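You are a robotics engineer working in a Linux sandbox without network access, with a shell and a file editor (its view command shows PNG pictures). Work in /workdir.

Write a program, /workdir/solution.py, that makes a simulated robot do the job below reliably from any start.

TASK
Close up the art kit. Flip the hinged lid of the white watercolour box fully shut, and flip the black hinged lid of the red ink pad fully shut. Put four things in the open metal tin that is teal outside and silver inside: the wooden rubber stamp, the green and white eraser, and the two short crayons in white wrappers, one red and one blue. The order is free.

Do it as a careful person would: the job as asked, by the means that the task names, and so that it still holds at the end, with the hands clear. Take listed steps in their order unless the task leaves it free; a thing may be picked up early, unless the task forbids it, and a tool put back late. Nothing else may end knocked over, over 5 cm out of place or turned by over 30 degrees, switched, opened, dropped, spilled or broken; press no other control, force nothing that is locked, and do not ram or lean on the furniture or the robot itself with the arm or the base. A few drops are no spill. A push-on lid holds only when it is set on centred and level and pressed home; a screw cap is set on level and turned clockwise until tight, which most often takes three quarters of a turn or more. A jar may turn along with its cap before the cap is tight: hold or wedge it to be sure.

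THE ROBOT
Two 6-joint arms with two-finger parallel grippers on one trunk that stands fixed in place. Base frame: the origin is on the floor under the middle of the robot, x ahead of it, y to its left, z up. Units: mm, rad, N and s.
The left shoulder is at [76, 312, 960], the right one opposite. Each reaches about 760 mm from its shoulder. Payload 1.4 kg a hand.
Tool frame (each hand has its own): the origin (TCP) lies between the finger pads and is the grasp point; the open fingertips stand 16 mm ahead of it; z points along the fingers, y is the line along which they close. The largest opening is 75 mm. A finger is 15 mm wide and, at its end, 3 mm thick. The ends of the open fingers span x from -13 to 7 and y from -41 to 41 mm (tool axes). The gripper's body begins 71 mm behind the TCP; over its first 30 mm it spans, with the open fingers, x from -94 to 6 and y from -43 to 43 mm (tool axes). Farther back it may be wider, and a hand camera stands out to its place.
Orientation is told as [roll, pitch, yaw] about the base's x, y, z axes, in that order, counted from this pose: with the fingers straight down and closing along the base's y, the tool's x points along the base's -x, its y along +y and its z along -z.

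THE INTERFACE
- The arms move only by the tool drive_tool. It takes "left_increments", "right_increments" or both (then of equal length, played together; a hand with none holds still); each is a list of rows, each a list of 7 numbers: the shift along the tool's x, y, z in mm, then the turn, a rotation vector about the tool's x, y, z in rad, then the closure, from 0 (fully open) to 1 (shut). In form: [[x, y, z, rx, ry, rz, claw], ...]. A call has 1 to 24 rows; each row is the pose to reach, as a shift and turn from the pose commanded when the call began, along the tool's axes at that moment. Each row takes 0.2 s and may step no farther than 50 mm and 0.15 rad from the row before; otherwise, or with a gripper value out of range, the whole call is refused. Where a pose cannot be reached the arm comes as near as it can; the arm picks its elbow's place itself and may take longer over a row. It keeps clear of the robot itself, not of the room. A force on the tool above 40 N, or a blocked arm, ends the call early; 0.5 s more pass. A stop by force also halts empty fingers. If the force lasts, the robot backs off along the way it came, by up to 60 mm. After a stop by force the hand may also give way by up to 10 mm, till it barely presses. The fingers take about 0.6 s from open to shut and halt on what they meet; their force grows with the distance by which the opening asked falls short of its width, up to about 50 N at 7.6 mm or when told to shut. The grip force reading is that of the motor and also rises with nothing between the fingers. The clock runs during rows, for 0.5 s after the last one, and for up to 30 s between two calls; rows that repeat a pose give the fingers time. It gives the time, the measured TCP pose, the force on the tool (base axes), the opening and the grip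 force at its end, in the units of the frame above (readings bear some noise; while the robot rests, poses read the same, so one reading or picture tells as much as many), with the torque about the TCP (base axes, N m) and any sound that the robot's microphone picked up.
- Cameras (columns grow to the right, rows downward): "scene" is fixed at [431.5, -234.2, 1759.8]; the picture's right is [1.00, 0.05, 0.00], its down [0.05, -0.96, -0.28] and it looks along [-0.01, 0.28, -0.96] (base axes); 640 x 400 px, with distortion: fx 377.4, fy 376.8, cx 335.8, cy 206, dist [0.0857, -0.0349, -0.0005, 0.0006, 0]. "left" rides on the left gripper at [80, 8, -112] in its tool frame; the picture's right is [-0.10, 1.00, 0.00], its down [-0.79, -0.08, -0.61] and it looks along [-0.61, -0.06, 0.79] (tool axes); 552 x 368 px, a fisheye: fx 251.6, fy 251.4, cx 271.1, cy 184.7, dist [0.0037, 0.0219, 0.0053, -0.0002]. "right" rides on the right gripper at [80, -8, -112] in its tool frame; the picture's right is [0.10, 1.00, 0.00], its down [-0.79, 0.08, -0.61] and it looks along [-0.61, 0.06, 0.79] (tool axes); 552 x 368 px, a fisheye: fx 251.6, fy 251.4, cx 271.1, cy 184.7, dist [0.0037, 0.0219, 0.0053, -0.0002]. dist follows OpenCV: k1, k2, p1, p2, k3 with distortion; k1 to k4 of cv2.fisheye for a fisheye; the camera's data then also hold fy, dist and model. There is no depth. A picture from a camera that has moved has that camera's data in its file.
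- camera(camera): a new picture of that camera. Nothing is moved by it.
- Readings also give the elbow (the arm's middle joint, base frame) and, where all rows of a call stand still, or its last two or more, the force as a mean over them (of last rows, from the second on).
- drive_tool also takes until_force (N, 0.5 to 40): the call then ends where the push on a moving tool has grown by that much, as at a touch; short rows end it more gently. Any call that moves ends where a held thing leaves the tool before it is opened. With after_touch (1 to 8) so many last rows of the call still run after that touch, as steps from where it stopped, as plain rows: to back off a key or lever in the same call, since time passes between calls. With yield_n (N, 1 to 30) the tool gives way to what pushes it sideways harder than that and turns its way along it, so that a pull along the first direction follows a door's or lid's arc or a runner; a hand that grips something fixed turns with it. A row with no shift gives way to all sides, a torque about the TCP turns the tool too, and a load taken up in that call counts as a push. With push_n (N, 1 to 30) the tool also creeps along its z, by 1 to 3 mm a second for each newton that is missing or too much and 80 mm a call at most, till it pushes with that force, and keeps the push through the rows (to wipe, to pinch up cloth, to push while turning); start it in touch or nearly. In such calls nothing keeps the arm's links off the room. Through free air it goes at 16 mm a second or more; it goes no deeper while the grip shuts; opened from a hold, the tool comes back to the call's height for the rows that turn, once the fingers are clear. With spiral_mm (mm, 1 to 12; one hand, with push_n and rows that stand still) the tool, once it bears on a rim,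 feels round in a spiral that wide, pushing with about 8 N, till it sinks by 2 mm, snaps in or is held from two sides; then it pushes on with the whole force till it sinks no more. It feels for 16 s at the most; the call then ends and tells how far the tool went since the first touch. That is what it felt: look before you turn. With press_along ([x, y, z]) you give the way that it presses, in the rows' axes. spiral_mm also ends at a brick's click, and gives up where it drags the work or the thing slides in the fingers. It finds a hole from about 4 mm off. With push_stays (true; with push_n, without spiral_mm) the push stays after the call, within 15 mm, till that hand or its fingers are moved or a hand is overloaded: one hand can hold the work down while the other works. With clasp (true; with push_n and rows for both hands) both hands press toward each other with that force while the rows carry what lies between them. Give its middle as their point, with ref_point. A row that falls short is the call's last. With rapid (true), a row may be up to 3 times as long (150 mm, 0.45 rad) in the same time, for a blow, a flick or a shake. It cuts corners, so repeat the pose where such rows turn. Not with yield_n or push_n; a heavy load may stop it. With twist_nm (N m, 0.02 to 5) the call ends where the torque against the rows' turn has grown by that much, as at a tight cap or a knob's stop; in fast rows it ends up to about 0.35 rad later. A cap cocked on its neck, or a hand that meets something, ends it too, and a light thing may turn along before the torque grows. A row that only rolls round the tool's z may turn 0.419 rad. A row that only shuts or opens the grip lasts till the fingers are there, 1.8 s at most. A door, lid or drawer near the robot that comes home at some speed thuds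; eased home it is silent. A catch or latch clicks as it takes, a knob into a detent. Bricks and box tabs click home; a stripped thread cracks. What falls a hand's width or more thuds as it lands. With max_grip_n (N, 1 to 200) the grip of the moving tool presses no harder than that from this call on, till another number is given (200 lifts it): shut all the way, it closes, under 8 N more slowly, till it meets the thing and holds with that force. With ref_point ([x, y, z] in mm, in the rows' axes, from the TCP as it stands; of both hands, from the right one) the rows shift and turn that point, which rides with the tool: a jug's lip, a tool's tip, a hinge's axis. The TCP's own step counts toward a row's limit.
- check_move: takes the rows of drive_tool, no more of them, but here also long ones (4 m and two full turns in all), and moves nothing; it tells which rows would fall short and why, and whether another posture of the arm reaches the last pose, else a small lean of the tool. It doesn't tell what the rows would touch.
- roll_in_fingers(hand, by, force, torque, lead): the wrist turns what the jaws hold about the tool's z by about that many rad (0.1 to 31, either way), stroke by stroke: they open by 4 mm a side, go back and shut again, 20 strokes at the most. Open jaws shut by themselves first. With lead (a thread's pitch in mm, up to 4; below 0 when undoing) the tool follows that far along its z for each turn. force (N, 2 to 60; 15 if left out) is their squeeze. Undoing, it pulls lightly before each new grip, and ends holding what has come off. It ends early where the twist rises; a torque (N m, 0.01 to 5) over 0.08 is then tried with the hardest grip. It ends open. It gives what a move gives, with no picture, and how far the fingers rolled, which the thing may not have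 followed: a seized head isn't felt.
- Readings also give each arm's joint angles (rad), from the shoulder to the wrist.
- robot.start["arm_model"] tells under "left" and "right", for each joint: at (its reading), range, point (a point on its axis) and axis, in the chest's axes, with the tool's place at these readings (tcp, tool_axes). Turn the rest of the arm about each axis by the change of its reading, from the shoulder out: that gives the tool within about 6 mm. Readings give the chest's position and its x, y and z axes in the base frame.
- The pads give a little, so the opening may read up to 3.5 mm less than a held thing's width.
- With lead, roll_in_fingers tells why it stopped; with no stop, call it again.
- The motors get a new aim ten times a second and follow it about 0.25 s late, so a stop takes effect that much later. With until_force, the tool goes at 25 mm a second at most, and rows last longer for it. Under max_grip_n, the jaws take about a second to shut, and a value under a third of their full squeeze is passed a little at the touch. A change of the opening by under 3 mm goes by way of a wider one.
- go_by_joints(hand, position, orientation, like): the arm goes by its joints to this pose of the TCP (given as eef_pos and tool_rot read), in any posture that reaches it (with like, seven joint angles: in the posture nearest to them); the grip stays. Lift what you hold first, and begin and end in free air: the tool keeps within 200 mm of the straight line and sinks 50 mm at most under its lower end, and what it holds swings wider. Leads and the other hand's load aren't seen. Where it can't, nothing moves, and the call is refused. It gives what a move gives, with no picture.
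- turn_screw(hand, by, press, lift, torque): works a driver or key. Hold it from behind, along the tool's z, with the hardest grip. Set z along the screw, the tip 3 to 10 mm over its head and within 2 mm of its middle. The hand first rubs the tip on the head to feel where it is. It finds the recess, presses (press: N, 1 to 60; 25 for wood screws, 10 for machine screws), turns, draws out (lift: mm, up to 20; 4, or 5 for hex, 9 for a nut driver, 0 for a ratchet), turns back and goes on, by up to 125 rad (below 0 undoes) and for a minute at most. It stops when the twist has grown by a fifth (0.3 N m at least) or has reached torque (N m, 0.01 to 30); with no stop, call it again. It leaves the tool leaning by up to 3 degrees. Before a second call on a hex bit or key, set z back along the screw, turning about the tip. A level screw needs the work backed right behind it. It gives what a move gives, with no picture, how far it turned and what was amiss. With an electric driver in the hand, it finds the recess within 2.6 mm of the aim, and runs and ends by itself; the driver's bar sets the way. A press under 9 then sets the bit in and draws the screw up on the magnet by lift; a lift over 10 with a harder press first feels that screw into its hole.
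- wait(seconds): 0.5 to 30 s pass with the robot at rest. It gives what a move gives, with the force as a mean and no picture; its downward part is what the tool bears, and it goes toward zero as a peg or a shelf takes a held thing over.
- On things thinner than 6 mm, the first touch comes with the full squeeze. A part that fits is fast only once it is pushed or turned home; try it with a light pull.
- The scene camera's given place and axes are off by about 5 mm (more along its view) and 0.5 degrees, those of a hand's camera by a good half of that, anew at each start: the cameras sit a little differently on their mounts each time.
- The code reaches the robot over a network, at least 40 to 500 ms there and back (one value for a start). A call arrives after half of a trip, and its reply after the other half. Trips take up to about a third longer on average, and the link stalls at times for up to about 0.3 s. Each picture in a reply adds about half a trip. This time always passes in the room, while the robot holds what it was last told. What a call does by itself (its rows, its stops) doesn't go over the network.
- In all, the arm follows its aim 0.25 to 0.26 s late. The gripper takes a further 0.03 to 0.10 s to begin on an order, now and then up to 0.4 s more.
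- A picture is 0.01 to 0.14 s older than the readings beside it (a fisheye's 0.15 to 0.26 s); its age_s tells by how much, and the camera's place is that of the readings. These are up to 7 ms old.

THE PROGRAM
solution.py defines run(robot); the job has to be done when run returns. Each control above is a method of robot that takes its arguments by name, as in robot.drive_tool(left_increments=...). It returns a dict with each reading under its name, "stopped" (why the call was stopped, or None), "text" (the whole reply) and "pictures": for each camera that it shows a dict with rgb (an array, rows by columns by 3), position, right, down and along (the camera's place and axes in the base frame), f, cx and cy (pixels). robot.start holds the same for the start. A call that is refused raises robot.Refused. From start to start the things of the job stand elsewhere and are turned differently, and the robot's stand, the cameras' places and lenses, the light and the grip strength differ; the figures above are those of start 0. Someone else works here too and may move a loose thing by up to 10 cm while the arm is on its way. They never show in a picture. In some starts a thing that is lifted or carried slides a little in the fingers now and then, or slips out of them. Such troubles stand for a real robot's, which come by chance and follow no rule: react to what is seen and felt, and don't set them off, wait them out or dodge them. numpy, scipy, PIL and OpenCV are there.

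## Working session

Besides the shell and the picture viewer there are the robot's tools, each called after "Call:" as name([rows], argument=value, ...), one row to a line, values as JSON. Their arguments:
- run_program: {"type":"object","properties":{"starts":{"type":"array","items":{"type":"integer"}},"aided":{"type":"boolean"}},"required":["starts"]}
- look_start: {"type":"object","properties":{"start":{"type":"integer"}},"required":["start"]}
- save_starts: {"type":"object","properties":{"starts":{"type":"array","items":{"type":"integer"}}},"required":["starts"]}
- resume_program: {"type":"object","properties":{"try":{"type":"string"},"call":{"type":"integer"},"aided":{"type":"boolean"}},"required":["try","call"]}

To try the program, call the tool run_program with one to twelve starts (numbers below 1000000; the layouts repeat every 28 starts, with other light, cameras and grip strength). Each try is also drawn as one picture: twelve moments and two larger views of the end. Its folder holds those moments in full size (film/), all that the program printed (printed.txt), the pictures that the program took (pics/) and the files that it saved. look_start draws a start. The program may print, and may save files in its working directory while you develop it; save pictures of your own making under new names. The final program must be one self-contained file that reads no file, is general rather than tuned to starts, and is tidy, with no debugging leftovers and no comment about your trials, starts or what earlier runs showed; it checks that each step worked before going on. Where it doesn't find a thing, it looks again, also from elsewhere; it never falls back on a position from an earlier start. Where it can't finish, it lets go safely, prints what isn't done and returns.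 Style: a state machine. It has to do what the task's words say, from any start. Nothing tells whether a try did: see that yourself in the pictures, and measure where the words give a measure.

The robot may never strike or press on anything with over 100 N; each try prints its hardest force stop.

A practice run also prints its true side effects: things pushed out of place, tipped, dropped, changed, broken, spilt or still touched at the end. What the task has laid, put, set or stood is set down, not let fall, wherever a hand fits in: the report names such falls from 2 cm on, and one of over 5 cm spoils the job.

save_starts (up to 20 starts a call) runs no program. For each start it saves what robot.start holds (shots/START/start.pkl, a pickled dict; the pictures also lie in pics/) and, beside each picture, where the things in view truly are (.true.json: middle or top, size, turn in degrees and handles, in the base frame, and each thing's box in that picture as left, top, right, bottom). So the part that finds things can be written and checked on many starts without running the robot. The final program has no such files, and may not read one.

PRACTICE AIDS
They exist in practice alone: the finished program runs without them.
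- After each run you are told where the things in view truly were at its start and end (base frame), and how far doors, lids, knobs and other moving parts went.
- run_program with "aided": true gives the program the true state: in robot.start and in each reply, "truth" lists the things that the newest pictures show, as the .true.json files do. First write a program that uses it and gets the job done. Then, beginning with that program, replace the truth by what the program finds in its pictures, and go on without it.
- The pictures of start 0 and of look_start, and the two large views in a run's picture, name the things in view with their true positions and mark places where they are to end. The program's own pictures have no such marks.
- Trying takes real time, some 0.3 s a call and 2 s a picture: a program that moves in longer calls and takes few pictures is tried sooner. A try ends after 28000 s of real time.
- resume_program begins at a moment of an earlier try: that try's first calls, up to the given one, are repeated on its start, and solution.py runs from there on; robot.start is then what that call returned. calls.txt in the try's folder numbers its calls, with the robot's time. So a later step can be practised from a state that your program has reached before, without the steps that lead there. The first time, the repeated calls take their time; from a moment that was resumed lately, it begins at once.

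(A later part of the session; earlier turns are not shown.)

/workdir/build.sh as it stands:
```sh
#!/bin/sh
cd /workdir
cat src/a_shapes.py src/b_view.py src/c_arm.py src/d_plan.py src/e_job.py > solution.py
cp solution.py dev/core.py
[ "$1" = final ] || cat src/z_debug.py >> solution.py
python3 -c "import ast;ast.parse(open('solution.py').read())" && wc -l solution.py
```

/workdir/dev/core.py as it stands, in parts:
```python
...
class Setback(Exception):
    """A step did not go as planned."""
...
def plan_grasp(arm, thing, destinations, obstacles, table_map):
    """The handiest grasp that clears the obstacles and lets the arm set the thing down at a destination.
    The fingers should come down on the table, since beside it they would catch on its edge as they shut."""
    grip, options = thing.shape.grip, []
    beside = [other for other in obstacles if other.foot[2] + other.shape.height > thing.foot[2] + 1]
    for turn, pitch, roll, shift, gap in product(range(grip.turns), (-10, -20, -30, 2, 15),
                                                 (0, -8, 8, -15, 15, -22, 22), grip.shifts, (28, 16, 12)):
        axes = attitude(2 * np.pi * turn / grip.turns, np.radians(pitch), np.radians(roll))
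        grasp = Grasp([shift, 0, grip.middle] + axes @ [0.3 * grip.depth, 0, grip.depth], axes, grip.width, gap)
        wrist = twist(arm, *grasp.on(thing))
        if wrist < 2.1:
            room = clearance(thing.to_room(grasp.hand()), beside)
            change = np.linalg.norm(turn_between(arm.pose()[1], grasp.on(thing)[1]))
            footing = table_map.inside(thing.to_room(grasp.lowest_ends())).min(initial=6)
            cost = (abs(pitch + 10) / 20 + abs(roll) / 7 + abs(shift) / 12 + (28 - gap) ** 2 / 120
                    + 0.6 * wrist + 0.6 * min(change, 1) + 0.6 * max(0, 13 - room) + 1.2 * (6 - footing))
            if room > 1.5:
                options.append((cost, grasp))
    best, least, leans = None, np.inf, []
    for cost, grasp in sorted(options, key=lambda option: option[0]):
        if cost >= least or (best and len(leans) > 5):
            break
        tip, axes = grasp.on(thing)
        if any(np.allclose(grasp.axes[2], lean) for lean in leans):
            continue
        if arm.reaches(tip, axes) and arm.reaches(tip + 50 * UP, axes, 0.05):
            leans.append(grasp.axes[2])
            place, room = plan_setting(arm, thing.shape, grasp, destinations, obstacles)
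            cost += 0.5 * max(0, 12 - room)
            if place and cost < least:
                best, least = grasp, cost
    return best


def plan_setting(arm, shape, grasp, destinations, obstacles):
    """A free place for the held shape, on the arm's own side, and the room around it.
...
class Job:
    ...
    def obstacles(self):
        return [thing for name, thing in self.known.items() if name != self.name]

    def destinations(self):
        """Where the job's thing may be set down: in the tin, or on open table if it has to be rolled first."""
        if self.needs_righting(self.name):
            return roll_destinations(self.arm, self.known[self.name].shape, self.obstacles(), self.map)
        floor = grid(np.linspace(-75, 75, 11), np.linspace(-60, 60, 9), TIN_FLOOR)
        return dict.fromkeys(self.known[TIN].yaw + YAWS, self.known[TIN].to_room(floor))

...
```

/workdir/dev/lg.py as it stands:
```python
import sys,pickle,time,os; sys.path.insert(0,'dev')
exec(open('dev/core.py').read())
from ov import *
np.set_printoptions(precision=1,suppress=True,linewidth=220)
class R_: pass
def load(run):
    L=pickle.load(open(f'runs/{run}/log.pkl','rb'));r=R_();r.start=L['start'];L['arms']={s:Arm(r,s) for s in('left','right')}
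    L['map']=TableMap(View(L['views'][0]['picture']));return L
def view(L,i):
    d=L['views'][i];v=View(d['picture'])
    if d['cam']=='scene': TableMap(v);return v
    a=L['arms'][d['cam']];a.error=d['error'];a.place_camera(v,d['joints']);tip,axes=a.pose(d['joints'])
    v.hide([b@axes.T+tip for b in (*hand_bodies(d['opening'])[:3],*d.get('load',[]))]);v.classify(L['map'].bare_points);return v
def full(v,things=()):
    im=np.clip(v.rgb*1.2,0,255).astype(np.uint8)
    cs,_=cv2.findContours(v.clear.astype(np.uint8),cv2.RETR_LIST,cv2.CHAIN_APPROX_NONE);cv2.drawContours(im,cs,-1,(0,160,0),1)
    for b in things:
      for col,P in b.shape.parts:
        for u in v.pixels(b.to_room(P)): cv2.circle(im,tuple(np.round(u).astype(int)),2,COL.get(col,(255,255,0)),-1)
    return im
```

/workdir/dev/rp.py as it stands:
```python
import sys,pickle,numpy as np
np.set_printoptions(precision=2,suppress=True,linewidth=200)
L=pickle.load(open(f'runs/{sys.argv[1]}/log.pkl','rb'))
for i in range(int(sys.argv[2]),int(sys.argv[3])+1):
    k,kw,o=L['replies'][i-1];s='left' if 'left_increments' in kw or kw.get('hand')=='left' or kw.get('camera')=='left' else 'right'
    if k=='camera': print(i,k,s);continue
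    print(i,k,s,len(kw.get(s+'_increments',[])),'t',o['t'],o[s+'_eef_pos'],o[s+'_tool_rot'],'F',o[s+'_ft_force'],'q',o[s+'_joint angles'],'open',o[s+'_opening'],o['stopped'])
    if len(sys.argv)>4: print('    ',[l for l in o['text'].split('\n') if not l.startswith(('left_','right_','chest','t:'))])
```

```bash
cd /workdir && cat src/e_job.py src/z_debug.py
```

```text
# ------------------------------------------------------------------------------ state machine

MAX_ATTEMPTS, MAX_RIGHTING_ATTEMPTS = 14, 11
MAX_SETBACKS = 25
SEARCH_POINTS = np.array([(420, 30), (420, 230), (420, 440), (570, 420), (570, 230), (540, 30)])


class Job:
    """The state machine. Each state is a method that does its step, checks it and returns the next state."""

    def __init__(self, robot):
        self.robot = robot
        self.arms = [Arm(robot, "left"), Arm(robot, "right")]
        self.map = None
        self.known, self.doubted = {}, {}
        self.shut, self.pushed, self.turned_back = set(), set(), set()
        self.attempts, self.setbacks = dict.fromkeys(JOBS, 0), 0
        self.name = self.arm = self.grasp = self.rolled = self.sweep = self.target = None

    def run(self):
        state = self.survey
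        while state:
            try:
                state = state()
            except (Setback, self.robot.Refused) as setback:
                print(f"{self.name}: {setback}")
                self.setbacks += 1
                state = self.recover if self.setbacks <= MAX_SETBACKS else self.finish

    # What is known

    def in_tin_at(self, place):
        return TIN in self.known and bool(np.all(np.abs(self.known[TIN].to_own(place.foot)[:2]) < TIN_INSIDE))

    def in_tin(self, name):
        return name in self.known and self.in_tin_at(self.known[name])

    def needs_righting(self, name):
        return bool(self.known[name].shape.roll) and self.attempts[name] <= MAX_RIGHTING_ATTEMPTS

    def is_done(self, name):
        return name in self.shut if name in SHUT_SHAPES else self.in_tin(name) and not self.needs_righting(name)

    def missing(self):
        needed = [self.name] if self.name in SHUT_SHAPES else [TIN, self.name]
        return [name for name in needed if name not in self.known]

    def obstacles(self):
        return [thing for name, thing in self.known.items() if name != self.name]

    def destinations(self):
        """Where the job's thing may be set down: in the tin, or on open table if it has to be rolled first."""
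        if self.needs_righting(self.name):
            return roll_destinations(self.arm, self.known[self.name].shape, self.obstacles(), self.map)
        floor = grid(np.linspace(-75, 75, 11), np.linspace(-60, 60, 9), TIN_FLOOR)
        return dict.fromkeys(self.known[TIN].yaw + YAWS, self.known[TIN].to_room(floor))

    def note(self, name, place):
        """Notes where a thing is; what lies in the tin moves with it."""
        if name == TIN and TIN in self.known:
            before = self.known[TIN]
            turn = (place.yaw - before.yaw + np.pi / 2) % np.pi - np.pi / 2
            for thing in [self.known[other] for other in JOBS if self.in_tin(other)]:
                thing.foot, thing.yaw = place.foot + turned(thing.foot - before.foot, turn), thing.yaw + turn
        self.known[name] = place

    def surfaces(self, name, step):
        """The spots on which the named thing may rest, surface by surface."""
        table = grid(*(np.arange(low, high, step) for low, high in WORK_AREA), TABLE_Z)
        raised = []
        for base in (TIN, *SHUT_SHAPES) if name in LOOSE_THINGS else ():
            if base in self.known:
                corner = np.r_[TIN_INSIDE, TIN_FLOOR] if base == TIN else self.known[base].shape.solids[0][1]
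                covered = np.all(np.abs(self.known[base].to_own(table)[:, :2]) < corner[:2], axis=1)
                raised.append(table[covered] + corner[2] * UP)
                table = table[~covered]
        return [table[self.map.inside(table) > -45], *raised]

    def sight(self, view, name, around=None, radius=180, loyalty=0.02):
        """Where the view shows the thing, or None. Its last known place and way of resting win a near tie."""
        last, fits = self.known.get(name), []
        stay = last and last.shape in SHAPES[name] and view.refine(last.shape, np.r_[last.foot, last.yaw])
        if stay and stay.score > PERFECT:
            return stay
        for shape in SHAPES[name]:
            for spots in self.surfaces(name, shape.step):
                if around is not None:
                    spots = spots[np.linalg.norm(spots[:, :2] - around[:2], axis=1) < radius]
                fits += view.search(shape, spots)
        usual = stay.shape if stay else SHAPES[name][0]
        best = max(filter(None, [stay, *fits]), default=None,
                   key=lambda fit: fit.score + loyalty * (fit is stay) + 0.04 * (fit.shape is usual))
        return best if best and best.score >= FOUND else None

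    def read_scene(self, view):
        """Brings what is known up to date with a scene picture. Things in the tin are hard to see from afar,
        so only a clear sight undoes a job, and what turns up in there is left for a hand camera to find."""
        for name in (TIN, *JOBS):
            if name != TIN and self.is_done(name):
                place = self.sight(view, name, self.known[name].foot)
                if place and place.score > CERTAIN:
                    self.shut.discard(name)
                    self.note(name, place)
                continue
            place = self.sight(view, name)
            doubted = place and np.linalg.norm(place.foot - self.doubted.get(name, np.inf)) < 20
            if place and not doubted and not (name in LOOSE_THINGS and self.in_tin_at(place)):
                self.note(name, place)
            elif name not in self.pushed:
                self.known.pop(name, None)

    def plan(self):
        thing, obstacles = self.known[self.name], self.obstacles()
        if self.name in SHUT_SHAPES:
            self.sweep = plan_sweep(self.arm, thing, obstacles)
            return self.sweep is not None
        if self.needs_righting(self.name) and can_roll(self.arm, thing, obstacles, self.map):
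            self.grasp, self.rolled = roll_grasps(thing.shape)
        else:
            self.grasp, self.rolled = plan_grasp(self.arm, thing, self.destinations(), obstacles, self.map), None
        return self.grasp is not None

    def check_place(self, view):
        """Finds the job's thing in a hand picture and plans anew; tells whether it is about where it was."""
        before = self.known[self.name]
        after = self.sight(view, self.name, before.foot)
        if after is None and self.name not in self.pushed:
            self.doubted[self.name] = before.foot
            raise Setback("not where it was thought to be")
        after = self.known[self.name] = after or before
        shift, turn = np.linalg.norm(after.foot - before.foot), after.yaw - before.yaw
        if after.shape is before.shape and shift < 5 and np.cos(turn) > 0.995:
            return True
        if not self.plan():
            raise Setback("cannot be reached as it lies")
        return shift < 15 and np.cos(turn) ** 2 > 0.9

    def look_from(self, tip, axes, opening=None):
        self.arm.rise(TRAVEL_Z - 10)
        self.arm.move((tip, axes), opening=opening)
        return self.arm.look(self.map)

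    def look_at(self, point, axes, opening=None):
        """Backs the hand off from the point along the fingers, to travel height, and looks."""
        return self.look_from(point - axes[:, 2] * (point[2] - TRAVEL_Z) / axes[2, 2], axes, opening)

    def holds(self):
        return abs(self.arm.opening - self.grasp.width) < 5.5

    def put_back(self):
        tip, axes = self.grasp.on(self.known[self.name])
        for _ in range(3):
            with suppress(Setback):
                if np.linalg.norm(self.arm.pose()[0][:2] - tip[:2]) > 20:
                    self.arm.rise(TRAVEL_Z, pace=18)
                    self.arm.move((np.r_[tip[:2], TRAVEL_Z], axes), pace=22)
                self.arm.touch_down(tip, axes)
                return

    def let_go(self, opening):
        """Takes the weight of the hand off the thing, opens the fingers and draws them out."""
        tip, axes = self.arm.pose(self.arm.aim)
        self.arm.move((tip + self.arm.shortfall() * UP, axes), pace=6)
        self.arm.set_fingers(opening)
        self.arm.load = []
        self.arm.rise(self.arm.pose()[0][2] + 35, pace=12)

    # States

    def survey(self):
        """With the arms out of the way, finds everything in the scene picture and takes up the next job."""
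        for arm in self.arms:
            arm.park()
        view = View(self.robot.camera(camera="scene")["pictures"]["scene"])
        first, self.map = self.map is None, TableMap(view)
        if first:
            for arm in self.arms:
                arm.look(self.map, self.robot.start["pictures"][arm.side], arm.calibrated_at)
        self.read_scene(view)
        left = [name for name in JOBS if not self.is_done(name) and self.attempts[name] < MAX_ATTEMPTS]
        if not left:
            return self.finish
        self.name = min(left, key=lambda name: self.attempts[name] // 3)
        self.attempts[self.name] += 1
        return self.search if self.missing() else self.choose

    def search(self):
        """Looks into the tin and over the table with the hand cameras for what the scene picture misses."""
        for self.arm in self.arms[::-1] if self.arm is self.arms[1] else self.arms:
            side = np.sign(self.arm.pivots[0, 1])
            points = np.c_[SEARCH_POINTS * [1, side], np.full(len(SEARCH_POINTS), TRAVEL_Z + 30)]
            poses = [(point, attitude(self.arm.bearing(point), -0.2)) for point in points]
            if self.name in LOOSE_THINGS and TIN in self.known:
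                inside = self.known[TIN].foot + grid([-35, 35], 45 * side, 0)
                poses[:0] = [pose for point in inside for pose in plan_views(self.arm, point, self.known[TIN])[:3:2]]
            for tip, axes in poses:
                view = self.look_from(tip, axes, FULL_OPENING)
                for name in self.missing():
                    place = self.sight(view, name, tip, radius=260)
                    if place and place.score > SURE:
                        self.note(name, place)
                        self.doubted.pop(name, None)
                if not self.missing():
                    self.arm.park()
                    return self.survey if self.is_done(self.name) else self.choose
            self.arm.park()
        self.attempts[self.name] += 2
        raise Setback("not seen")

    def choose(self):
        """Gives the job to the nearer arm that can do it."""
        foot = self.known[self.name].foot
        for self.arm in sorted(self.arms, key=lambda arm: arm.radius(foot)):
            if self.plan():
                return self.view_box if self.name in SHUT_SHAPES else self.view_thing
        self.doubted[self.name] = foot
        raise Setback("out of both arms' reach")

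    def view_box(self):
        """Looks at the open box from close by, until it is where the last look had it."""
        for _ in range(3):
            if self.check_place(self.look_at(self.known[self.name].foot, self.sweep[1], 0)):
                return self.flip_lid
        raise Setback("does not stay in place")

    def flip_lid(self):
        """Pushes the lid along its arc with the shut fingers and presses it home."""
        path, axes = self.sweep
        self.pushed.add(self.name)
        self.arm.move((np.r_[path[0, :2], TRAVEL_Z], axes), (path[0] + 25 * UP, axes), pace=20)
        self.arm.move((path[0], axes), pace=10)
        if self.arm.shortfall() > 9:
            raise Setback("the fingers did not get behind the lid")
        self.arm.move(*[(tip, axes) for tip in path[1:-2]], pace=8)
        height = self.arm.touch_down(path[-1], axes)
        self.arm.rise(path[-1, 2] + 30, pace=12)
        if abs(height) > 9:
            raise Setback(f"the fingers came to rest {height:.0f} mm from the shut lid's height")
        return self.check_lid

    def check_lid(self):
        """A shut lid hides all the colour in the box."""
        box = self.known[self.name]
        view = self.look_at(box.foot, self.sweep[1])
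        shut = Placed(SHUT_SHAPES[self.name], box.foot, box.yaw)
        half_x, half_y, _ = shut.shape.solids[0][1]
        tray = box.to_room(grid(np.linspace(8 - half_x, half_x - 8, 20), np.linspace(5 - half_y, half_y - 5, 12), 12))
        if np.mean(view.read(view.colours["vivid"], tray) > 0.6) > 0.08:
            raise Setback("its colours still show")
        self.known[self.name] = shut
        self.shut.add(self.name)
        return self.survey

    def view_thing(self):
        """Looks at the thing from travel height and again from just above, until both looks agree."""
        for _ in range(4):
            tip, axes = self.grasp.on(self.known[self.name])
            if not self.check_place(self.look_at(tip, axes, self.grasp.opening)):
                continue
            if self.is_done(self.name):
                return self.survey
            tip, axes = self.grasp.on(self.known[self.name])
            self.arm.move((np.r_[tip[:2], TRAVEL_Z], axes), (tip + 55 * UP, axes), opening=self.grasp.opening, pace=22)
            if self.check_place(self.arm.look(self.map)):
                if np.linalg.norm(turn_between(axes, self.grasp.on(self.known[self.name])[1])) < 0.35:
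                    return self.grip
        raise Setback("does not stay in place")

    def grip(self):
        """Lowers the fingers round the thing, shuts them and lifts it."""
        thing = self.known[self.name]
        tip, axes = self.grasp.on(thing)
        self.arm.move((tip + 42 * UP, axes), opening=self.grasp.opening, pace=14)
        if len(self.grasp.lowest_ends()):
            height = self.arm.touch_down(tip, axes)
        else:
            self.arm.move((tip, axes), pace=10)
            height = self.arm.shortfall()
        if height > 9:
            raise Setback("the fingers met something on their way down")
        self.arm.set_fingers(0)
        if not self.holds():
            raise Setback(f"the fingers shut to {self.arm.opening:.0f} mm")
        self.arm.load = self.grasp.load(thing.shape)
        self.arm.rise(tip[2] + 25, pace=10)
        self.arm.rise(tip[2] + 45 if self.rolled else TRAVEL_Z, pace=18)
        if not self.holds():
            raise Setback("slipped from the fingers")
        return self.roll if self.rolled else self.carry

    def roll(self):
        """Turns a tipped thing over and sets it down where it lay; the next survey sees how it has settled."""
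        tip, axes = self.rolled.on(self.known[self.name])
        self.arm.move((tip + 40 * UP, axes), pace=14)
        self.arm.touch_down(tip, axes)
        self.let_go(self.rolled.opening)
        del self.known[self.name]
        return self.survey

    def carry(self):
        """Takes the thing over a free place, and makes sure that the tin is still where it was."""
        shape = self.known[self.name].shape
        self.target, _ = plan_setting(self.arm, shape, self.grasp, self.destinations(), self.obstacles())
        if self.target is None:
            raise Setback("no free place for it")
        tip, axes = self.grasp.on(self.target)
        self.arm.move((np.r_[tip[:2], TRAVEL_Z], axes), pace=22)
        if not self.holds():
            raise Setback("slipped from the fingers")
        if not self.arm.look(self.map).shows_rim(self.known[TIN]) and self.name not in self.turned_back:
            self.turned_back.add(self.name)
            raise Setback("the tin seems to have moved")
        return self.set_down

    def set_down(self):
        """Lowers the thing until it rests, and lets go."""
        tip, axes = self.grasp.on(self.target)
        self.arm.move((np.r_[tip[:2], TRAVEL_Z], axes), (tip + 40 * UP, axes), pace=16)
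        if self.arm.shortfall() > 10 or self.arm.touch_down(tip, axes) > 22:
            raise Setback("met something on the way down")
        self.known[self.name] = self.target
        self.let_go(self.grasp.release().opening)
        return self.check_tin if self.in_tin(self.name) else self.survey

    def check_tin(self):
        """Sees that the thing lies in the tin, if need be from several sides."""
        for pose in plan_views(self.arm, self.target.foot, self.known[TIN])[:4]:
            place = self.sight(self.look_from(*pose, FULL_OPENING), self.name, self.target.foot, 110, loyalty=0.05)
            if place and (self.in_tin_at(place) or place.score > SURE):
                self.note(self.name, place)
                return self.survey
        del self.known[self.name]
        raise Setback("not seen in the tin")

    def recover(self):
        """After a setback: lets go of what is still gripped, where it was taken from, and starts afresh."""
        arm = self.arm
        if arm and self.grasp and arm.asked_opening == 0 and arm.opening > 2.5:
            opening = min(max(self.grasp.opening, arm.opening + 10), FULL_OPENING)
            if arm.load:
                self.put_back()
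                self.let_go(opening)
            else:
                arm.set_fingers(opening)
        for arm in self.arms:
            arm.load = []
        return self.survey if self.setbacks < MAX_SETBACKS else self.finish

    def finish(self):
        """Takes the hands clear and tells how the job stands."""
        for arm in self.arms:
            with suppress(Setback, self.robot.Refused):
                arm.park()
        faults = [f"the {name} is not shut" for name in SHUT_SHAPES if name not in self.shut]
        for name in LOOSE_THINGS:
            if not self.in_tin(name):
                faults.append(f"the {name} is not in the tin")
            elif self.known[name].shape.roll:
                faults.append(f"the {name} lies tipped over")
        print("Not done: " + "; ".join(faults) if faults else "Both lids are shut and all four things are in the tin.")
        return None


def run(robot):
    Job(robot).run()


# ---- development logging
import pickle as _pk, time as _time, traceback as _tb
np.set_printoptions(precision=1, suppress=True, linewidth=200)
_LOG = {"views": [], "finds": [], "replies": []}
_TN = {TIN: 'pencil tin', PAINT_BOX: 'box of watercolours', INK_PAD: 'ink pad', STAMP: 'rubber stamp', ERASER: 'eraser', BLUE_CRAYON: 'crayon', RED_CRAYON: 'crayon'}
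_S = {"truth": [], "job": None, "inl": None, "n": 0}


class _Robot:
    def __init__(s, r): s.r = r; s.start = r.start; s.Refused = r.Refused
    def __getattr__(s, k):
        f = getattr(s.r, k)
        def g(**kw):
            o = f(**kw); _S["n"] += 1
            if o.get("truth") and k == "camera": _S["truth"] = o["truth"]
            _LOG["replies"].append((k, kw, {a: b for a, b in o.items() if a != "pictures"}))
            for l in o["text"].split("\n"):
                if "heard" in l: print("   ", l)
            return o
        return g


def _wrap(cls, name):
    def deco(w):
        f = getattr(cls, name)
        def g(*a, **k): return w(f, *a, **k)
        g.__name__ = name
        setattr(cls, name, g)
    return deco


@_wrap(Arm, "fit_error")
def _(f, s, view, joints, places, shifts, *a):
    o = f(s, view, joints, places, shifts, *a)
    _S["inl"] = (len(places), round(float(np.median(np.linalg.norm(shifts, axis=1))), 1), bool(o))
    return o


@_wrap(Arm, "look")
def _(f, s, m, picture=None, joints=None):
    q = s.joints if joints is None else joints
    p0, R0 = s.pose(q); _S["inl"] = None; e0 = s.error
    v = f(s, m, picture, joints); p1, R1 = s.pose(q)
    pa, Ra = s.pose(s.aim)
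    print(f"  look#{_S['n']} {s.side[0]} tip {p1} moved {p1 - p0} {np.degrees(turn_between(R0, R1))} servo {s.pose()[0] - pa} {_S['inl']}", "" if e0 is not s.error else "NOT CALIBRATED")
    _LOG["views"].append(dict(cam=s.side, picture=v.picture, position=v.position, axes=v.axes, joints=q, error=s.error, e0=e0, opening=s.opening, load=s.load, truth=_S["truth"], n=_S["n"], name=_S["job"].name, state=_S.get("state")))
    return v


@_wrap(TableMap, "__init__")
def _(f, s, v):
    f(s, v)
    _LOG["views"].append(dict(cam="scene", picture=v.picture, position=v.position, axes=v.axes, truth=_S["truth"], n=_S["n"], name=_S["job"].name, state="survey"))


@_wrap(View, "refine")
def _(f, s, *a, **k):
    o = f(s, *a, **k)
    _S["best"] = max(_S.get("best", 0), o.score); _S["last"] = o.score
    _S.setdefault("by", {})[id(o.shape)] = max(_S.get("by", {}).get(id(o.shape), 0), o.score)
    return o


@_wrap(Job, "sight")
def _(f, s, view, name, *a, **kw):
    _S["best"] = 0; _S["by"] = {}; old = s.known.get(name)
    k = f(s, view, name, *a, **kw); t = ""
    hand = view.picture["model"] == "fisheye"
    if k:
        c = [x for x in _S["truth"] if x["name"] == _TN[name] and "centre" in x]
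        if c:
            c = min(c, key=lambda x: np.linalg.norm(x["centre"][:2] - k.foot[:2]))
            t = f"true-diff {k.foot[:2] - c['centre'][:2]} {(np.degrees(k.yaw) - c['yaw'] + 180) % 360 - 180:.0f} tilt {c.get('tilt')}"
        if len(SHAPES[name]) > 1: t += " by " + "/".join(f"{_S['by'].get(id(x), 0):.2f}" for x in SHAPES[name])
        if name == INK_PAD: t += f" flipped {view.refine(k.shape, np.r_[k.foot, k.yaw + np.pi]).score:.2f}"
        _LOG["finds"].append((len(_LOG["views"]) - 1, name, SHAPES[name].index(k.shape), k.foot, k.yaw, k.score))
        if hand or old is None or old.shape is not k.shape or np.linalg.norm(old.foot - k.foot) > 5 and not (name != TIN and s.is_done(name) and k.score < 0.8):
            print(f"    v{len(_LOG['views']) - 1} {name}/{SHAPES[name].index(k.shape)} {k.score:.2f} (best {_S['best']:.2f} stay {_S['last']:.2f}) {k.foot} {np.degrees(k.yaw):.0f} {t}")
    elif hand or name == TIN or not s.is_done(name):
        print(f"    v{len(_LOG['views']) - 1} {name} NOT FOUND {_S['best']:.2f}")
    return k


@_wrap(View, "shows_rim")
def _(f, s, t):
    o = f(s, t)
    if not o: print(f"    v{len(_LOG['views']) - 1} RIM NOT SEEN")
    return o


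@_wrap(Arm, "touch_down")
def _(f, s, tip, axes):
    o = f(s, tip, axes); print(f"  touch {o:.1f} short {s.shortfall():.1f} xy {s.pose()[0][:2] - tip[:2]} F {s.reply[s.side + '_ft_force']}"); return o


@_wrap(Arm, "set_fingers")
def _(f, s, o):
    f(s, o); print(f"  fingers {o} -> {s.opening} {s.reply[s.side + '_grip_force']} N z {s.pose()[0][2]:.1f}")


for _n in "survey search choose view_box flip_lid check_lid view_thing grip roll carry set_down check_tin recover finish".split():
    if hasattr(Job, _n):
        @_wrap(Job, _n)
        def _(f, s, _n=_n):
            _S["job"] = s; _S["state"] = _n
            x = f"open {s.arm.opening}" if _n in ("carry", "set_down") else ""
            if _n == "grip": x = f"{np.degrees(Rotation.from_matrix(s.grasp.on(s.known[s.name])[1] @ TOOL_DOWN).as_euler('yxz'))} {s.grasp.tip} {s.grasp.opening}"
            print(f"[{_S['n']}] t={max(a.reply['t'] for a in s.arms):.0f} cpu={_time.process_time():.0f} {_n} {s.name} {x}")
            return f(s)

_run = run


def run(robot):
    try:
        _run(_Robot(robot))
    except Exception:
        print(_tb.format_exc())
    _LOG["start"] = robot.start
    print(" " * 2600)
    _pk.dump(_LOG, open("log.pkl", "wb"))
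```

```bash
cd /workdir && export OMP_NUM_THREADS=1 OPENBLAS_NUM_THREADS=1; python3 dev/rp.py 017_start48 42 52; echo ------; python3 dev/rp.py 017_start49 83 92
```

```text
42 drive_tool left 10 t 101.3 [425.8, 411.8, 883.2] [-0.042, -0.348, -0.01] F [-2.8, 0.5, 1.4] q [-0.326, 0.346, 0.0, 1.805, 0.675, 1.417, -0.319] open 36.0 None
43 camera left
44 drive_tool left 7 t 105.2 [468.4, 411.5, 821.7] [-0.038, -0.342, -0.024] F [-1.0, 0.3, 1.9] q [-0.291, 0.583, 0.0, 1.71, 0.534, 1.429, -0.3] open 36.0 None
45 camera left
46 drive_tool left 2 t 107.8 [468.0, 413.0, 809.0] [-0.031, -0.342, -0.023] F [-1.1, 0.2, 1.4] q [-0.291, 0.604, 0.0, 1.731, 0.489, 1.438, -0.298] open 36.0 None
47 drive_tool left 4 t 109.5 [467.1, 413.3, 779.1] [-0.03, -0.344, -0.023] F [-0.5, 0.7, 1.6] q [-0.293, 0.663, 0.0, 1.773, 0.387, 1.438, -0.298] open 36.0 None
48 drive_tool left 4 t 111.1 [467.2, 413.0, 765.4] [-0.031, -0.344, -0.023] F [-1.4, 0.6, 4.5] q [-0.293, 0.695, 0.0, 1.784, 0.346, 1.436, -0.298] open 36.0 None
49 drive_tool left 2 t 113.9 [468.1, 413.0, 765.4] [-0.031, -0.346, -0.017] F [-2.0, -0.6, 3.4] q [-0.293, 0.695, 0.0, 1.782, 0.344, 1.436, -0.293] open 0.0 None
50 drive_tool left 5 t 115.8 [467.6, 412.5, 881.5] [-0.03, -0.34, -0.016] F [1.3, 1.1, -2.2] q [-0.29, 0.494, 0.0, 1.595, 0.737, 1.44, -0.291] open 0.0 None
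51 drive_tool left 10 t 118.6 [198.9, 464.4, 1000.8] [-0.023, -0.164, 0.892] F [2.1, 1.2, 0.6] q [-0.888, -0.195, 0.0, 1.904, 1.271, 1.548, 0.003] open 0.0 None
52 camera right
------
83 camera right
84 drive_tool right 7 t 169.5 [547.7, -171.4, 824.6] [0.239, -0.143, -0.063] F [-0.4, -1.4, 1.2] q [0.173, 1.045, 0.0, 0.881, 1.019, 1.372, 0.239] open 50.4 None
85 camera right
86 drive_tool right 2 t 171.1 [547.3, -169.5, 811.3] [0.238, -0.145, -0.039] F [-0.2, 0.1, 1.0] q [0.178, 1.061, 0.0, 0.902, 0.984, 1.37, 0.218] open 50.4 None
87 drive_tool right 4 t 172.5 [545.6, -169.6, 781.4] [0.237, -0.143, -0.039] F [-6.6, -1.9, 1.8] q [0.178, 1.091, 0.0, 0.967, 0.894, 1.37, 0.218] open 50.4 None
88 drive_tool right 4 t 173.9 [546.9, -169.0, 770.6] [0.239, -0.147, -0.037] F [1.4, -0.2, 5.0] q [0.178, 1.108, 0.0, 0.977, 0.862, 1.37, 0.218] open 50.4 None
89 drive_tool right 2 t 177.1 [547.7, -169.8, 764.0] [0.239, -0.154, -0.035] F [-1.5, -0.3, 1.3] q [0.176, 1.115, 0.0, 0.99, 0.838, 1.368, 0.213] open 0.0 None
90 drive_tool right 6 t 178.9 [545.8, -169.9, 869.9] [0.239, -0.14, -0.035] F [1.7, 0.3, -1.9] q [0.176, 1.044, 0.0, 0.705, 1.208, 1.367, 0.215] open 0.0 None
91 drive_tool right 15 t 182.5 [207.7, -467.6, 998.9] [-0.016, -0.145, -0.824] F [0.0, 1.0, -2.2] q [-0.834, -0.148, 0.0, 1.873, 1.272, 1.587, -0.01] open 0.0 None
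92 camera right
```

```bash
cd /workdir && ls runs/017_start48 runs/017_start48/film | head -40; grep -n -A14 "^\[4[0-9]\]" runs/017_start48/printed.txt | cut -c1-220 | sed -n 1,50p
```

```text
runs/017_start48:
calls.txt
film
film.png
log.pkl
pics
printed.txt
solution.py

runs/017_start48/film:
00_0s.png
01_23s.png
02_41s.png
03_63s.png
04_87s.png
05_101s.png
06_126s.png
07_151s.png
08_181s.png
09_225s.png
10_260s.png
11_296s.png
38:[41] t=94 cpu=17 choose blue crayon 
39:[41] t=94 cpu=18 view_thing blue crayon 
40-  look#43 l tip [433.1 425.6 869. ] moved [ 1.1 -0.1  0.3] [-0.3 -0.2  0.1] servo [ 1.2 -2.4  0.6] (540, 0.5, True) 
41-    v11 blue crayon/0 0.99 (best 0.99 stay 0.99) [474.6 425.9 750. ] 177 true-diff [ 5.6 11.9] 0 tilt 0
42-  look#45 l tip [476.4 424.8 807.5] moved [ 0.7 -0.9  0. ] [-0.1 -0.  -0.2] servo [ 0.9 -0.3  0.1] (294, 0.6, True) 
43-    v12 blue crayon/0 0.99 (best 0.99 stay 0.99) [475.6 426.2 750. ] 177 true-diff [ 6.6 12.2] 0 tilt 0
44:[45] t=105 cpu=20 grip blue crayon [-20.    0.   -2.5] [-0.2  0.   2.4] 36
45-  touch -2.1 short 2.9 xy [-1.1  0.2] F [-1.4, 0.6, 4.5]
46-  fingers 0 -> 0.0 42.4 N z 750.9
47-blue crayon: the fingers shut to 0 mm
48:[49] t=114 cpu=20 recover blue crayon 
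49:[49] t=114 cpu=20 survey blue crayon 
50-    v13 blue crayon/0 0.91 (best 0.91 stay 0.82) [473.1 342.9 750. ] 178 true-diff [ 4.1 12.9] -0 tilt 52
51-[52] t=119 cpu=23 choose blue crayon 
52-[52] t=119 cpu=24 view_thing blue crayon 
53-  look#54 l tip [429.8 346.8 866.1] moved [-1.3  1.8 -0.9] [0.3 0.  0.1] servo [-0.2  0.5 -1. ] (478, 0.5, True) 
54-    v14 blue crayon/0 0.99 (best 0.99 stay 0.99) [476.  342.3 750. ] 178 true-diff [ 7.  12.3] -0 tilt 52
55-  look#56 l tip [476.9 340.8 808.5] moved [ 0.1 -0.7  1.4] [ 0.1 -0.1 -0.1] servo [ 0.5 -0.8 -0.3] (277, 0.5, True) 
56-    v15 blue crayon/0 1.00 (best 1.00 stay 1.00) [475.9 342.  750. ] 178 true-diff [ 6.9 12. ] -0 tilt 52
57-[56] t=130 cpu=26 grip blue crayon [-20.    0.   -2.1] [-0.2  0.   2.4] 36
58-  touch -0.6 short 4.4 xy [ 0.2 -0.3] F [-1.5, -0.2, 4.6]
59-  fingers 0 -> 6.9 22.1 N z 751.3
60-[62] t=143 cpu=26 carry blue crayon open 6.9
61-  look#64 l tip [479.9 -65.3 865.1] moved [ 2.1  1.3 -4. ] [ 0.9 -0.  -0. ] servo [-1.2 -0.5  1.3] (72, 0.3, True) 
62-[64] t=148 cpu=27 set_down blue crayon open 6.9
63-  touch -1.1 short 9.9 xy [-1.1 -2.1] F [2.7, -2.3, 5.0]
```

```bash
cd /workdir && grep -n -B12 -A22 "shut to 0" runs/017_start49/printed.txt | cut -c1-220; cat dev/vf.py
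```

```text
63-[75] t=152 cpu=31 check_lid ink pad 
64-  look#78 r tip [ 538.8 -366.4  866. ] moved [ 0.2  1.4 -0.1] [0.1 0.1 0.2] servo [ 1.2  0.3 -1.9] (564, 0.6, True) 
65-[78] t=155 cpu=32 survey ink pad 
66-[81] t=160 cpu=35 choose eraser 
67-[81] t=160 cpu=35 view_thing eraser 
68-  look#83 r tip [ 522.3 -204.1  871. ] moved [-1.4  1.   2.1] [-0.3 -0.2  0.3] servo [-1.5  0.4  0.9] (390, 0.6, True) 
69-    v19 eraser/0 1.00 (best 1.00 stay 1.00) [ 545.7 -178.4  750. ] 176 true-diff [  0.7 -10.4] -2 tilt 0 by 1.00/0.00/0.00
70-  look#85 r tip [ 546.4 -176.3  814.8] moved [-0.4 -1.  -1. ] [-0.1  0.3 -0.1] servo [1.8 1.5 2.3] (138, 0.6, True) 
71-    v20 eraser/0 1.00 (best 1.00 stay 1.00) [ 545.9 -176.5  750. ] 178 true-diff [ 0.9 -8.5] -0 tilt 0 by 1.00/0.00/0.00
72-[85] t=170 cpu=36 grip eraser [-10.   15.   -2.2] [ 0.7 -1.6  8.4] 50
73-  touch 2.1 short 7.1 xy [0.8 0.6] F [1.4, -0.2, 5.0]
74-  fingers 0 -> 0.0 25.8 N z 754.1
75:eraser: the fingers shut to 0 mm
76-[89] t=177 cpu=36 recover eraser 
77-[89] t=177 cpu=36 survey eraser 
78-    v21 eraser/0 0.92 (best 0.92 stay 0.89) [ 484.5 -167.3  750. ] 178 true-diff [  1.5 -10.3] -1 tilt 0 by 0.92/0.74/0.89
79-[92] t=182 cpu=39 choose eraser 
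80-[92] t=182 cpu=39 view_thing eraser 
81-  look#94 r tip [ 462.1 -193.4  868.5] moved [-0.8  0.   0.3] [ 0.1 -0.5  0. ] servo [0.3 1.3 0.2] (387, 0.6, True) 
82-    v22 eraser/0 1.00 (best 1.00 stay 1.00) [ 482.9 -167.1  750. ] 178 true-diff [ -0.1 -10.1] -1 tilt 0 by 1.00/0.00/0.00
83-  look#96 r tip [ 481.9 -164.7  811.4] moved [-0.4 -0.6 -0.5] [ 0.   0.1 -0.1] servo [0.1 1.4 0. ] (161, 0.5, True) 
84-    v23 eraser/0 0.99 (best 0.99 stay 0.99) [ 482.9 -166.3  750. ] 178 true-diff [-0.1 -9.3] -1 tilt 0 by 0.99/0.00/0.00
85-[96] t=192 cpu=41 grip eraser [-10.  15.  -2.] [ 0.7 -1.6  6.9] 38
86-  touch 1.9 short 6.9 xy [1.1 1.6] F [0.5, -1.1, 5.6]
87-  fingers 0 -> 22.6 17.7 N z 757.0
88-[102] t=201 cpu=41 carry eraser open 22.6
89-  look#104 r tip [499.4 -46.1 867.1] moved [ 0.3 -0.6 -3.2] [-0.4 -0.1  0.1] servo [-0.9  0.3  2.6] (298, 0.7, True) 
90-[104] t=204 cpu=41 set_down eraser open 22.4
91-  touch 0.7 short 5.7 xy [-0.6  1.7] F [2.6, -0.4, 4.1]
92-  fingers 36 -> 36.6 0.0 N z 762.2
93-[110] t=213 cpu=41 check_tin eraser 
94-  look#113 r tip [447.5 -77.4 880.1] moved [-0.4 -0.7 -1.1] [-0.1  0.4 -0.2] servo [0.6 1.1 2.4] (335, 0.6, True) 
95-    v25 eraser/0 1.00 (best 1.00 stay 1.00) [500.7 -46.6 754. ] 198 true-diff [ 1.7 -9.6] -0 tilt 0 by 1.00/0.00/0.00
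96-[113] t=216 cpu=42 survey eraser 
97-[115] t=220 cpu=45 choose red crayon 
# vf.py run view-indices... : full views with the finds drawn, and crops
from lg import *
L=load(sys.argv[1]);ims=[]
for i in map(int,sys.argv[2:]):
    v=view(L,i);F=[Placed(SHAPES[n][k],f,y,s) for (j,n,k,f,y,s) in L['finds'] if j==i]
    d=L['views'][i];print(i,d['state'],d['name'],[(round(b.score,2),parts(v,b)) for b in F])
    im=cv2.resize(full(v),(552,368))
    c=crop(v,F[-1],out=368) if F else np.zeros((368,368,3),np.uint8)
    ims.append(np.hstack([im,c]))
tile(ims,2,'dev/m1.png')
```

```bash
cd /workdir && grep -n -B16 -A22 "no free place" runs/017_start46/printed.txt | cut -c1-220; echo; grep -h "touch" runs/01[67]_*/printed.txt | awk '{print $2}' | sort -n | uniq -c | awk '{printf "%s ", $2}'; echo; for r in runs/01[67]_*; do awk -v r=$r '/^\[/{st=$4" "$5" "$6} /touch/{ if ($2>4||$2<-4) print r, st, $0}' $r/printed.txt; done
```

```text
60-[65] t=124 cpu=20 flip_lid ink pad 
61-    heard: thud
62-  touch 1.2 short 6.2 xy [2.1 2.1] F [1.7, 1.4, 4.5]
63-[71] t=137 cpu=20 check_lid ink pad 
64-  look#74 r tip [ 536.3 -276.9  866.6] moved [-1.   0.1 -0.8] [0.2 0.1 0. ] servo [-3.5 -1.4 -0.6] (581, 0.7, True) 
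65-[74] t=140 cpu=21 survey ink pad 
66-[77] t=145 cpu=22 choose eraser 
67-[77] t=145 cpu=23 view_thing eraser 
68-  look#79 r tip [ 501.3 -158.9  868.7] moved [-3.5  2.5 -0.8] [-0.5 -0.6  0.2] servo [-0.9 -0.1  1.5] (521, 0.5, True) 
69-    v19 eraser/0 1.00 (best 1.00 stay 1.00) [ 524.7 -170.1  750. ] 325 true-diff [  1.7 -17.1] 1 tilt 0 by 1.00/0.00/0.00
70-  look#81 r tip [ 526.5 -167.8  806.4] moved [ 0.3  1.2 -0.3] [ 0.  -0.2  0.3] servo [2.1 0.7 0.5] (336, 0.5, True) 
71-    v20 eraser/0 1.00 (best 1.00 stay 1.00) [ 524.3 -170.3  750. ] 324 true-diff [  1.3 -17.3] -0 tilt 0 by 1.00/0.00/0.00
72-[81] t=154 cpu=25 grip eraser [-10.   -0.  -36.1] [-0.7  0.   1.2] 50
73-  touch 0.2 short 5.2 xy [1.3 0.3] F [-8.1, -0.8, 4.7]
74-  fingers 0 -> 21.4 17.3 N z 751.8
75-[87] t=166 cpu=25 carry eraser open 21.4
76:eraser: no free place for it
77-[87] t=166 cpu=25 recover eraser 
78-  touch 0.9 short 5.9 xy [2.1 0.1] F [7.0, 0.9, 5.5]
79-  fingers 50 -> 50.4 0.0 N z 753.9
80-[92] t=174 cpu=25 survey eraser 
81-[95] t=179 cpu=26 choose eraser 
82-[95] t=179 cpu=27 view_thing eraser 
83-  look#97 r tip [ 489.3 -150.2  869.2] moved [-0.4 -1.4 -0.9] [-0.1  0.2 -0.2] servo [ 0.5 -0.4  2. ] (466, 0.5, True) 
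84-    v22 eraser/0 1.00 (best 1.00 stay 1.00) [ 524.8 -168.4  750. ] 324 true-diff [  1.8 -17.4] 1 tilt 0 by 1.00/0.00/0.00
85-  look#99 r tip [ 523.4 -168.3  806.5] moved [ 0.3  1.2 -0.3] [-0.  -0.1  0.2] servo [-2.  -0.9 -0.6] (269, 0.3, True) 
86-    v23 eraser/0 1.00 (best 1.00 stay 1.00) [ 524.9 -168.3  750. ] 323 true-diff [  1.9 -17.3] 0 tilt 0 by 1.00/0.00/0.00
87-[99] t=188 cpu=29 grip eraser [-20.    0.  -36.8] [0.4 0.  2.4] 50
88-  touch -0.4 short 4.6 xy [ 0.5 -0.1] F [-0.8, -0.1, 3.7]
89-  fingers 0 -> 21.4 16.9 N z 752.2
90-[105] t=200 cpu=29 carry eraser open 21.4
91-  look#107 r tip [506.6  29.6 865.3] moved [ 3.8 -1.5 -1.4] [-0.4  0.3 -0.4] servo [ 0.4  0.3 -1.1] (237, 0.5, True) 
92-[107] t=204 cpu=30 set_down eraser open 21.4
93-  touch 0.7 short 5.7 xy [-1.8  1.8] F [-1.7, -1.6, 4.0]
94-  fingers 36 -> 36.4 0.0 N z 759.8
95-[113] t=213 cpu=30 check_tin eraser 
96-  look#116 r tip [496.   29.1 863.7] moved [-0.8  1.6 -0.8] [-0.1 -0.   0.3] servo [-2.  -0.5 -1.9] (203, 0.4, True) 
97-    v25 eraser/0 1.00 (best 1.00 stay 1.00) [500.8  34.8 754. ] 386 true-diff [  1.8 -16.2] -0 tilt 0 by 1.00/0.00/0.00
98-[116] t=216 cpu=30 survey eraser 

-11.0 -7.4 -6.3 -5.7 -5.6 -4.9 -4.4 -4.2 -4.0 -3.9 -3.8 -3.6 -3.4 -3.2 -3.1 -2.9 -2.8 -2.6 -2.5 -2.4 -2.2 -2.1 -1.9 -1.8 -1.7 -1.6 -1.5 -1.4 -1.2 -1.1 -1.0 -0.8 -0.7 -0.6 -0.5 -0.4 -0.3 -0.2 -0.1 -0.0 0.1 0.2 0.3 0.4 0.5 0.6 0.7 0.8 0.9 1.0 1.1 1.2 1.3 1.4 1.5 1.6 1.8 1.9 2.0 2.1 2.2 2.3 2.4 2.5 2.9 3.0 3.1 3.2 3.3 3.6 3.7 4.2 5.6 5.8 6.0 6.5 6.9 
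runs/016_start32 set_down blue crayon   touch 4.2 short 9.2 xy [-0.6 -0.1] F [0.9, -0.3, 4.4]
runs/016_start45 set_down stamp open   touch -4.2 short 6.8 xy [ 1.  -1.2] F [2.8, -1.1, 4.7]
runs/016_start45 grip red crayon   touch -11.0 short 6.0 xy [-0.7  1.4] F [-1.5, 0.5, 7.3]
runs/016_start45 recover red crayon   touch -6.3 short 4.7 xy [0.4 0.2] F [-0.6, -0.3, 6.7]
runs/016_start54 set_down stamp open   touch -4.9 short 6.1 xy [ 0.  -0.5] F [-3.0, 1.0, 3.9]
runs/017_start41 set_down stamp open   touch -4.4 short 6.6 xy [0.6 0.1] F [1.9, -1.1, 4.2]
runs/017_start41 flip_lid paint box   touch 6.0 short 11.0 xy [ 0.  -0.3] F [-2.9, 0.9, 7.5]
runs/017_start41 grip blue crayon   touch 6.9 short 11.9 xy [-0.4  0.3] F [-3.3, -1.1, 10.7]
runs/017_start41 set_down blue crayon   touch 5.8 short 10.8 xy [-2.4 -0.5] F [-1.0, 0.7, 5.0]
runs/017_start42 flip_lid ink pad   touch -5.6 short 5.4 xy [ 0.7 -1.2] F [-3.1, 0.5, 4.5]
runs/017_start42 grip eraser [   touch -5.7 short 5.3 xy [-1.4  1.2] F [-3.2, -0.7, 3.8]
runs/017_start42 set_down eraser open   touch -7.4 short 3.6 xy [0.8 1.2] F [1.2, 0.9, 3.8]
runs/017_start47 grip blue crayon   touch 5.6 short 10.6 xy [0.9 0.2] F [-1.3, 0.3, 8.2]
runs/017_start47 set_down blue crayon   touch 6.5 short 11.5 xy [ 1.3 -2.2] F [-7.0, 5.7, 4.1]
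```

```bash
cd /workdir && ls runs | tr '\n' ' '; echo; grep -l -E "slipped|left the tool|leaves the tool|has left" runs/*/printed.txt; echo; grep -h -E "^[a-z ]+: " runs/01[2-7]_*/printed.txt | sort | uniq -c | sort -rn; awk 'length>120' dev/core.py | wc -l; awk 'length>110' dev/core.py | wc -l
```

```text
003_start0 004_start0 005_start0 006_start1 006_start4 007_start0 008_start0 009_start0 009_start3 010_start15 010_start3 010_start5 010_start7 011_start5 012_start5 013_start1 014_start2 015_start8 016_start32 016_start34 016_start38 016_start44 016_start45 016_start54 017_start37 017_start39 017_start40 017_start41 017_start42 017_start45 017_start46 017_start47 017_start48 017_start49 
runs/010_start5/printed.txt

     34     heard: thud
      7 stamp: does not stay in place
      5 stamp: the fingers shut to 0 mm
      5 red crayon: not seen
      1 stamp: out of both arms' reach
      1 stamp: TEST DROP
      1 red crayon: the fingers shut to 34 mm
      1 red crayon: not seen in the tin
      1 eraser: the fingers shut to 0 mm
      1 eraser: no free place for it
      1 eraser: TEST DROP
      1 blue crayon: the fingers shut to 0 mm
0
20
```

```bash
cd /workdir && grep -h -E "^[a-z ]+: " runs/00*/printed.txt runs/01[01]_*/printed.txt | sort | uniq -c | sort -rn | head -30; cat dev/sm.py; cat dev/fixture.py | head -60; cat dev/ed.py
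```

```text
     14 stamp: out of reach
     13     heard: thud
      6 red crayon: the tin is no longer where it was
      6 chest position: [-0.1, 0.1, 960.0]
      5 chest axes: [[1.0, 0.0, 0.0], [0.0, 1.0, 0.0], [0.0, 0.0, 1.0]]
      4 stamp: the tin does not stay in place
      4 ink pad: the fingers came to rest -10 mm from the shut lid's height
      4 blue crayon: the tin does not stay in place
      2 stamp: the tin is no longer where it was
      2 red crayon: the tin does not stay in place
      2 red crayon: no longer where it was
      2 eraser: the tin does not stay in place
      1 t: 66.9
      1 t: 59.5
      1 t: 53.4
      1 t: 51.3
      1 t: 43.2
      1 t: 1.8
      1 red crayon: the fingers shut to 0 mm
      1 ink pad: the fingers came to rest -9 mm from the shut lid's height
      1 ink pad: the fingers came to rest -12 mm from the shut lid's height
      1 eraser: stopped in row 6 (right hand): the held thing left the tool; the commanded pose is now the measured one
      1 eraser: row 2 steps farther than a row can; nothing moved
      1 eraser: no longer where it was
      1 chest axes: [[1.0, 0.0, 0.0001], [0.0, 1.0, 0.0], [-0.0001, 0.0, 1.0]]
      1 blue crayon: the tin is no longer where it was
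      1 blue crayon: stopped in row 13 (left hand): the held thing left the tool; the commanded pose is now the measured one
# sm.py run... : short digest of printed logs
import sys,re,glob
for r in sys.argv[1:]:
  for f in sorted(glob.glob(f'runs/{r}*/printed.txt')):
    print('==',f.split('/')[1]);o=[]
    for l in open(f):
        l=l.rstrip()
        if l.startswith('....'): continue
        m=re.match(r'\[(\d+)\] t=(\d+) cpu=(\d+) (\w+) (.*)',l)
        if m:
            st=m[4]
            if st=='choose': print(' '.join(o));o=[f'{m[5].strip()[:6]}@{m[1]}:']
            elif st in('search','recover'): o.append(st.upper()+f'@{m[1]}')
            elif st=='finish': o.append(f'END t={m[2]} cpu={m[3]}')
            elif st=='grip': o.append('g'+re.sub(r'\s+',' ',m[5][m[5].index('['):].split(']')[0]).replace('. ',' ').replace('[ ','[')+']')
            continue
        m=re.match(r'\s+v(\d+) (.*)/(\d) ([\d.]+) .*?(true-diff \[(.*?)\].*)?$',l)
        if m:
            if len(o)>0: o.append(f'{m[2][:3]}{m[3] if m[3]!="0" else ""} {m[4][1:] if m[4][0]=="0" else 1}'+(f'({",".join(str(round(float(x))) for x in m[6].split())})' if m[6] else '')+(' fl'+l.split('flipped ')[1][1:] if 'flipped' in l else ''))
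            continue
        m=re.match(r'\s+look#\d+ . tip \[.*?\] moved \[(.*?)\] \[.*?\] servo \[(.*?)\] (.*)',l)
        if m:
            mv=sum(float(x)**2 for x in m[1].split())**.5;sv=sum(float(x)**2 for x in m[2].split())**.5
            if 'NOT' in m[3]: o.append('UNCAL')
            elif o and (mv>13 or sv>6): o.append(f'<mv{mv:.0f} sv{sv:.0f}>')
            continue
        m=re.match(r'\s+touch (\S+)',l)
        if m: o.append('T'+m[1]);continue
        m=re.match(r'\s+fingers 0 -> (\S+)',l)
        if m: o.append('w'+m[1]);continue
        if l.strip().startswith('fingers'): continue
        o.append('{'+l.strip().replace('heard: ','')[:150]+'}')
    print(' '.join(o))
# fixture.py 'jobs' 'drops' : solution.py whose first carry of each named thing lets it fall (practice only)
import sys,subprocess
subprocess.run(['./build.sh'])
open('solution.py','a').write(f'''

JOBS={sys.argv[1]}
_DROPS={sys.argv[2]}
@_wrap(Job,"carry")
def _(f,s):
    if _DROPS.get(s.name):
        x,y,z,yaw,pitch,roll=_DROPS[s.name].pop(0)
        tip,axes=s.arm.pose(s.arm.aim)
        if x=="tin": x,y=s.known[TIN].foot[:2]+[-20,y]
        elif x is None: x,y=s.known[s.name].foot[:2]
        ax=attitude(s.arm.bearing([x,y,0])+np.radians(yaw),np.radians(pitch),np.radians(roll))
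        s.arm.move((np.array([x,y,TRAVEL_Z]),ax),(np.array([x,y,z]),ax),pace=22)
        s.arm.set_fingers(75)
        raise Setback("TEST DROP")
    return f(s)
''')
def sub(f,a,b):
    f='src/'+f+'.py' if '/' not in f else f
    s=open(f).read(); assert s.count(a)==1,(f,a,s.count(a)); open(f,'w').write(s.replace(a,b))
def between(f,a,b,new):
    f='src/'+f+'.py' if '/' not in f else f
    s=open(f).read(); i=s.index(a); j=s.index(b,i) if b else len(s); open(f,'w').write(s[:i]+new+s[j:])
```

```bash
cd /workdir && cp -r src dev/src_017 && python3 - <<'E'
import sys; sys.path.insert(0,'dev'); from ed import *
sub('d_plan','''    """The handiest grasp that clears the obstacles and lets the arm set the thing down at a destination.
    The fingers should come down on the table, since beside it they would catch on its edge as they shut."""''',
'''    """The handiest grasp that clears the obstacles, and the destination at which it sets the thing down.
    The fingers should come down on the table, since beside it they would catch on its edge as they shut."""''')
sub('d_plan','''    best, least, leans = None, np.inf, []
    for cost, grasp in sorted(options, key=lambda option: option[0]):
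        if cost >= least or (best and len(leans) > 5):''','''    best, least, leans = (None, None), np.inf, []
    for cost, grasp in sorted(options, key=lambda option: option[0]):
        if cost >= least or (least < np.inf and len(leans) > 5):''')
sub('d_plan','best, least = grasp, cost','best, least = (grasp, place), cost')
sub('e_job','''            self.grasp, self.rolled = plan_grasp(self.arm, thing, self.destinations(), obstacles, self.map), None
''','''            self.grasp, self.target = plan_grasp(self.arm, thing, self.destinations(), obstacles, self.map)
            self.rolled = None
''')
sub('e_job','''        """Takes the thing over a free place, and makes sure that the tin is still where it was."""
        shape = self.known[self.name].shape
        self.target, _ = plan_setting(self.arm, shape, self.grasp, self.destinations(), self.obstacles())
        if self.target is None:
            raise Setback("no free place for it")
''','''        """Takes the thing over its new place, and makes sure that the tin is still where it was."""
''')
sub('e_job','MAX_SETBACKS = 25\n','MAX_SETBACKS = 25\nTOUCH_TOLERANCE = 12.0\n')
sub('e_job','if abs(height) > 9:','if abs(height) > TOUCH_TOLERANCE:')
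sub('e_job','if height > 9:','if height > TOUCH_TOLERANCE:')
E
./build.sh; grep -n "plan_grasp" dev/*.py | grep -v core.py; grep -n "came to rest" runs/0*/printed.txt | head
```

```text
1425 solution.py
runs/008_start0/printed.txt:170:ink pad: the fingers came to rest -10 mm from the shut lid's height
runs/008_start0/printed.txt:180:ink pad: the fingers came to rest -10 mm from the shut lid's height
runs/008_start0/printed.txt:190:ink pad: the fingers came to rest -10 mm from the shut lid's height
runs/008_start0/printed.txt:477:ink pad: the fingers came to rest -12 mm from the shut lid's height
runs/008_start0/printed.txt:489:ink pad: the fingers came to rest -10 mm from the shut lid's height
runs/008_start0/printed.txt:501:ink pad: the fingers came to rest -9 mm from the shut lid's height
```

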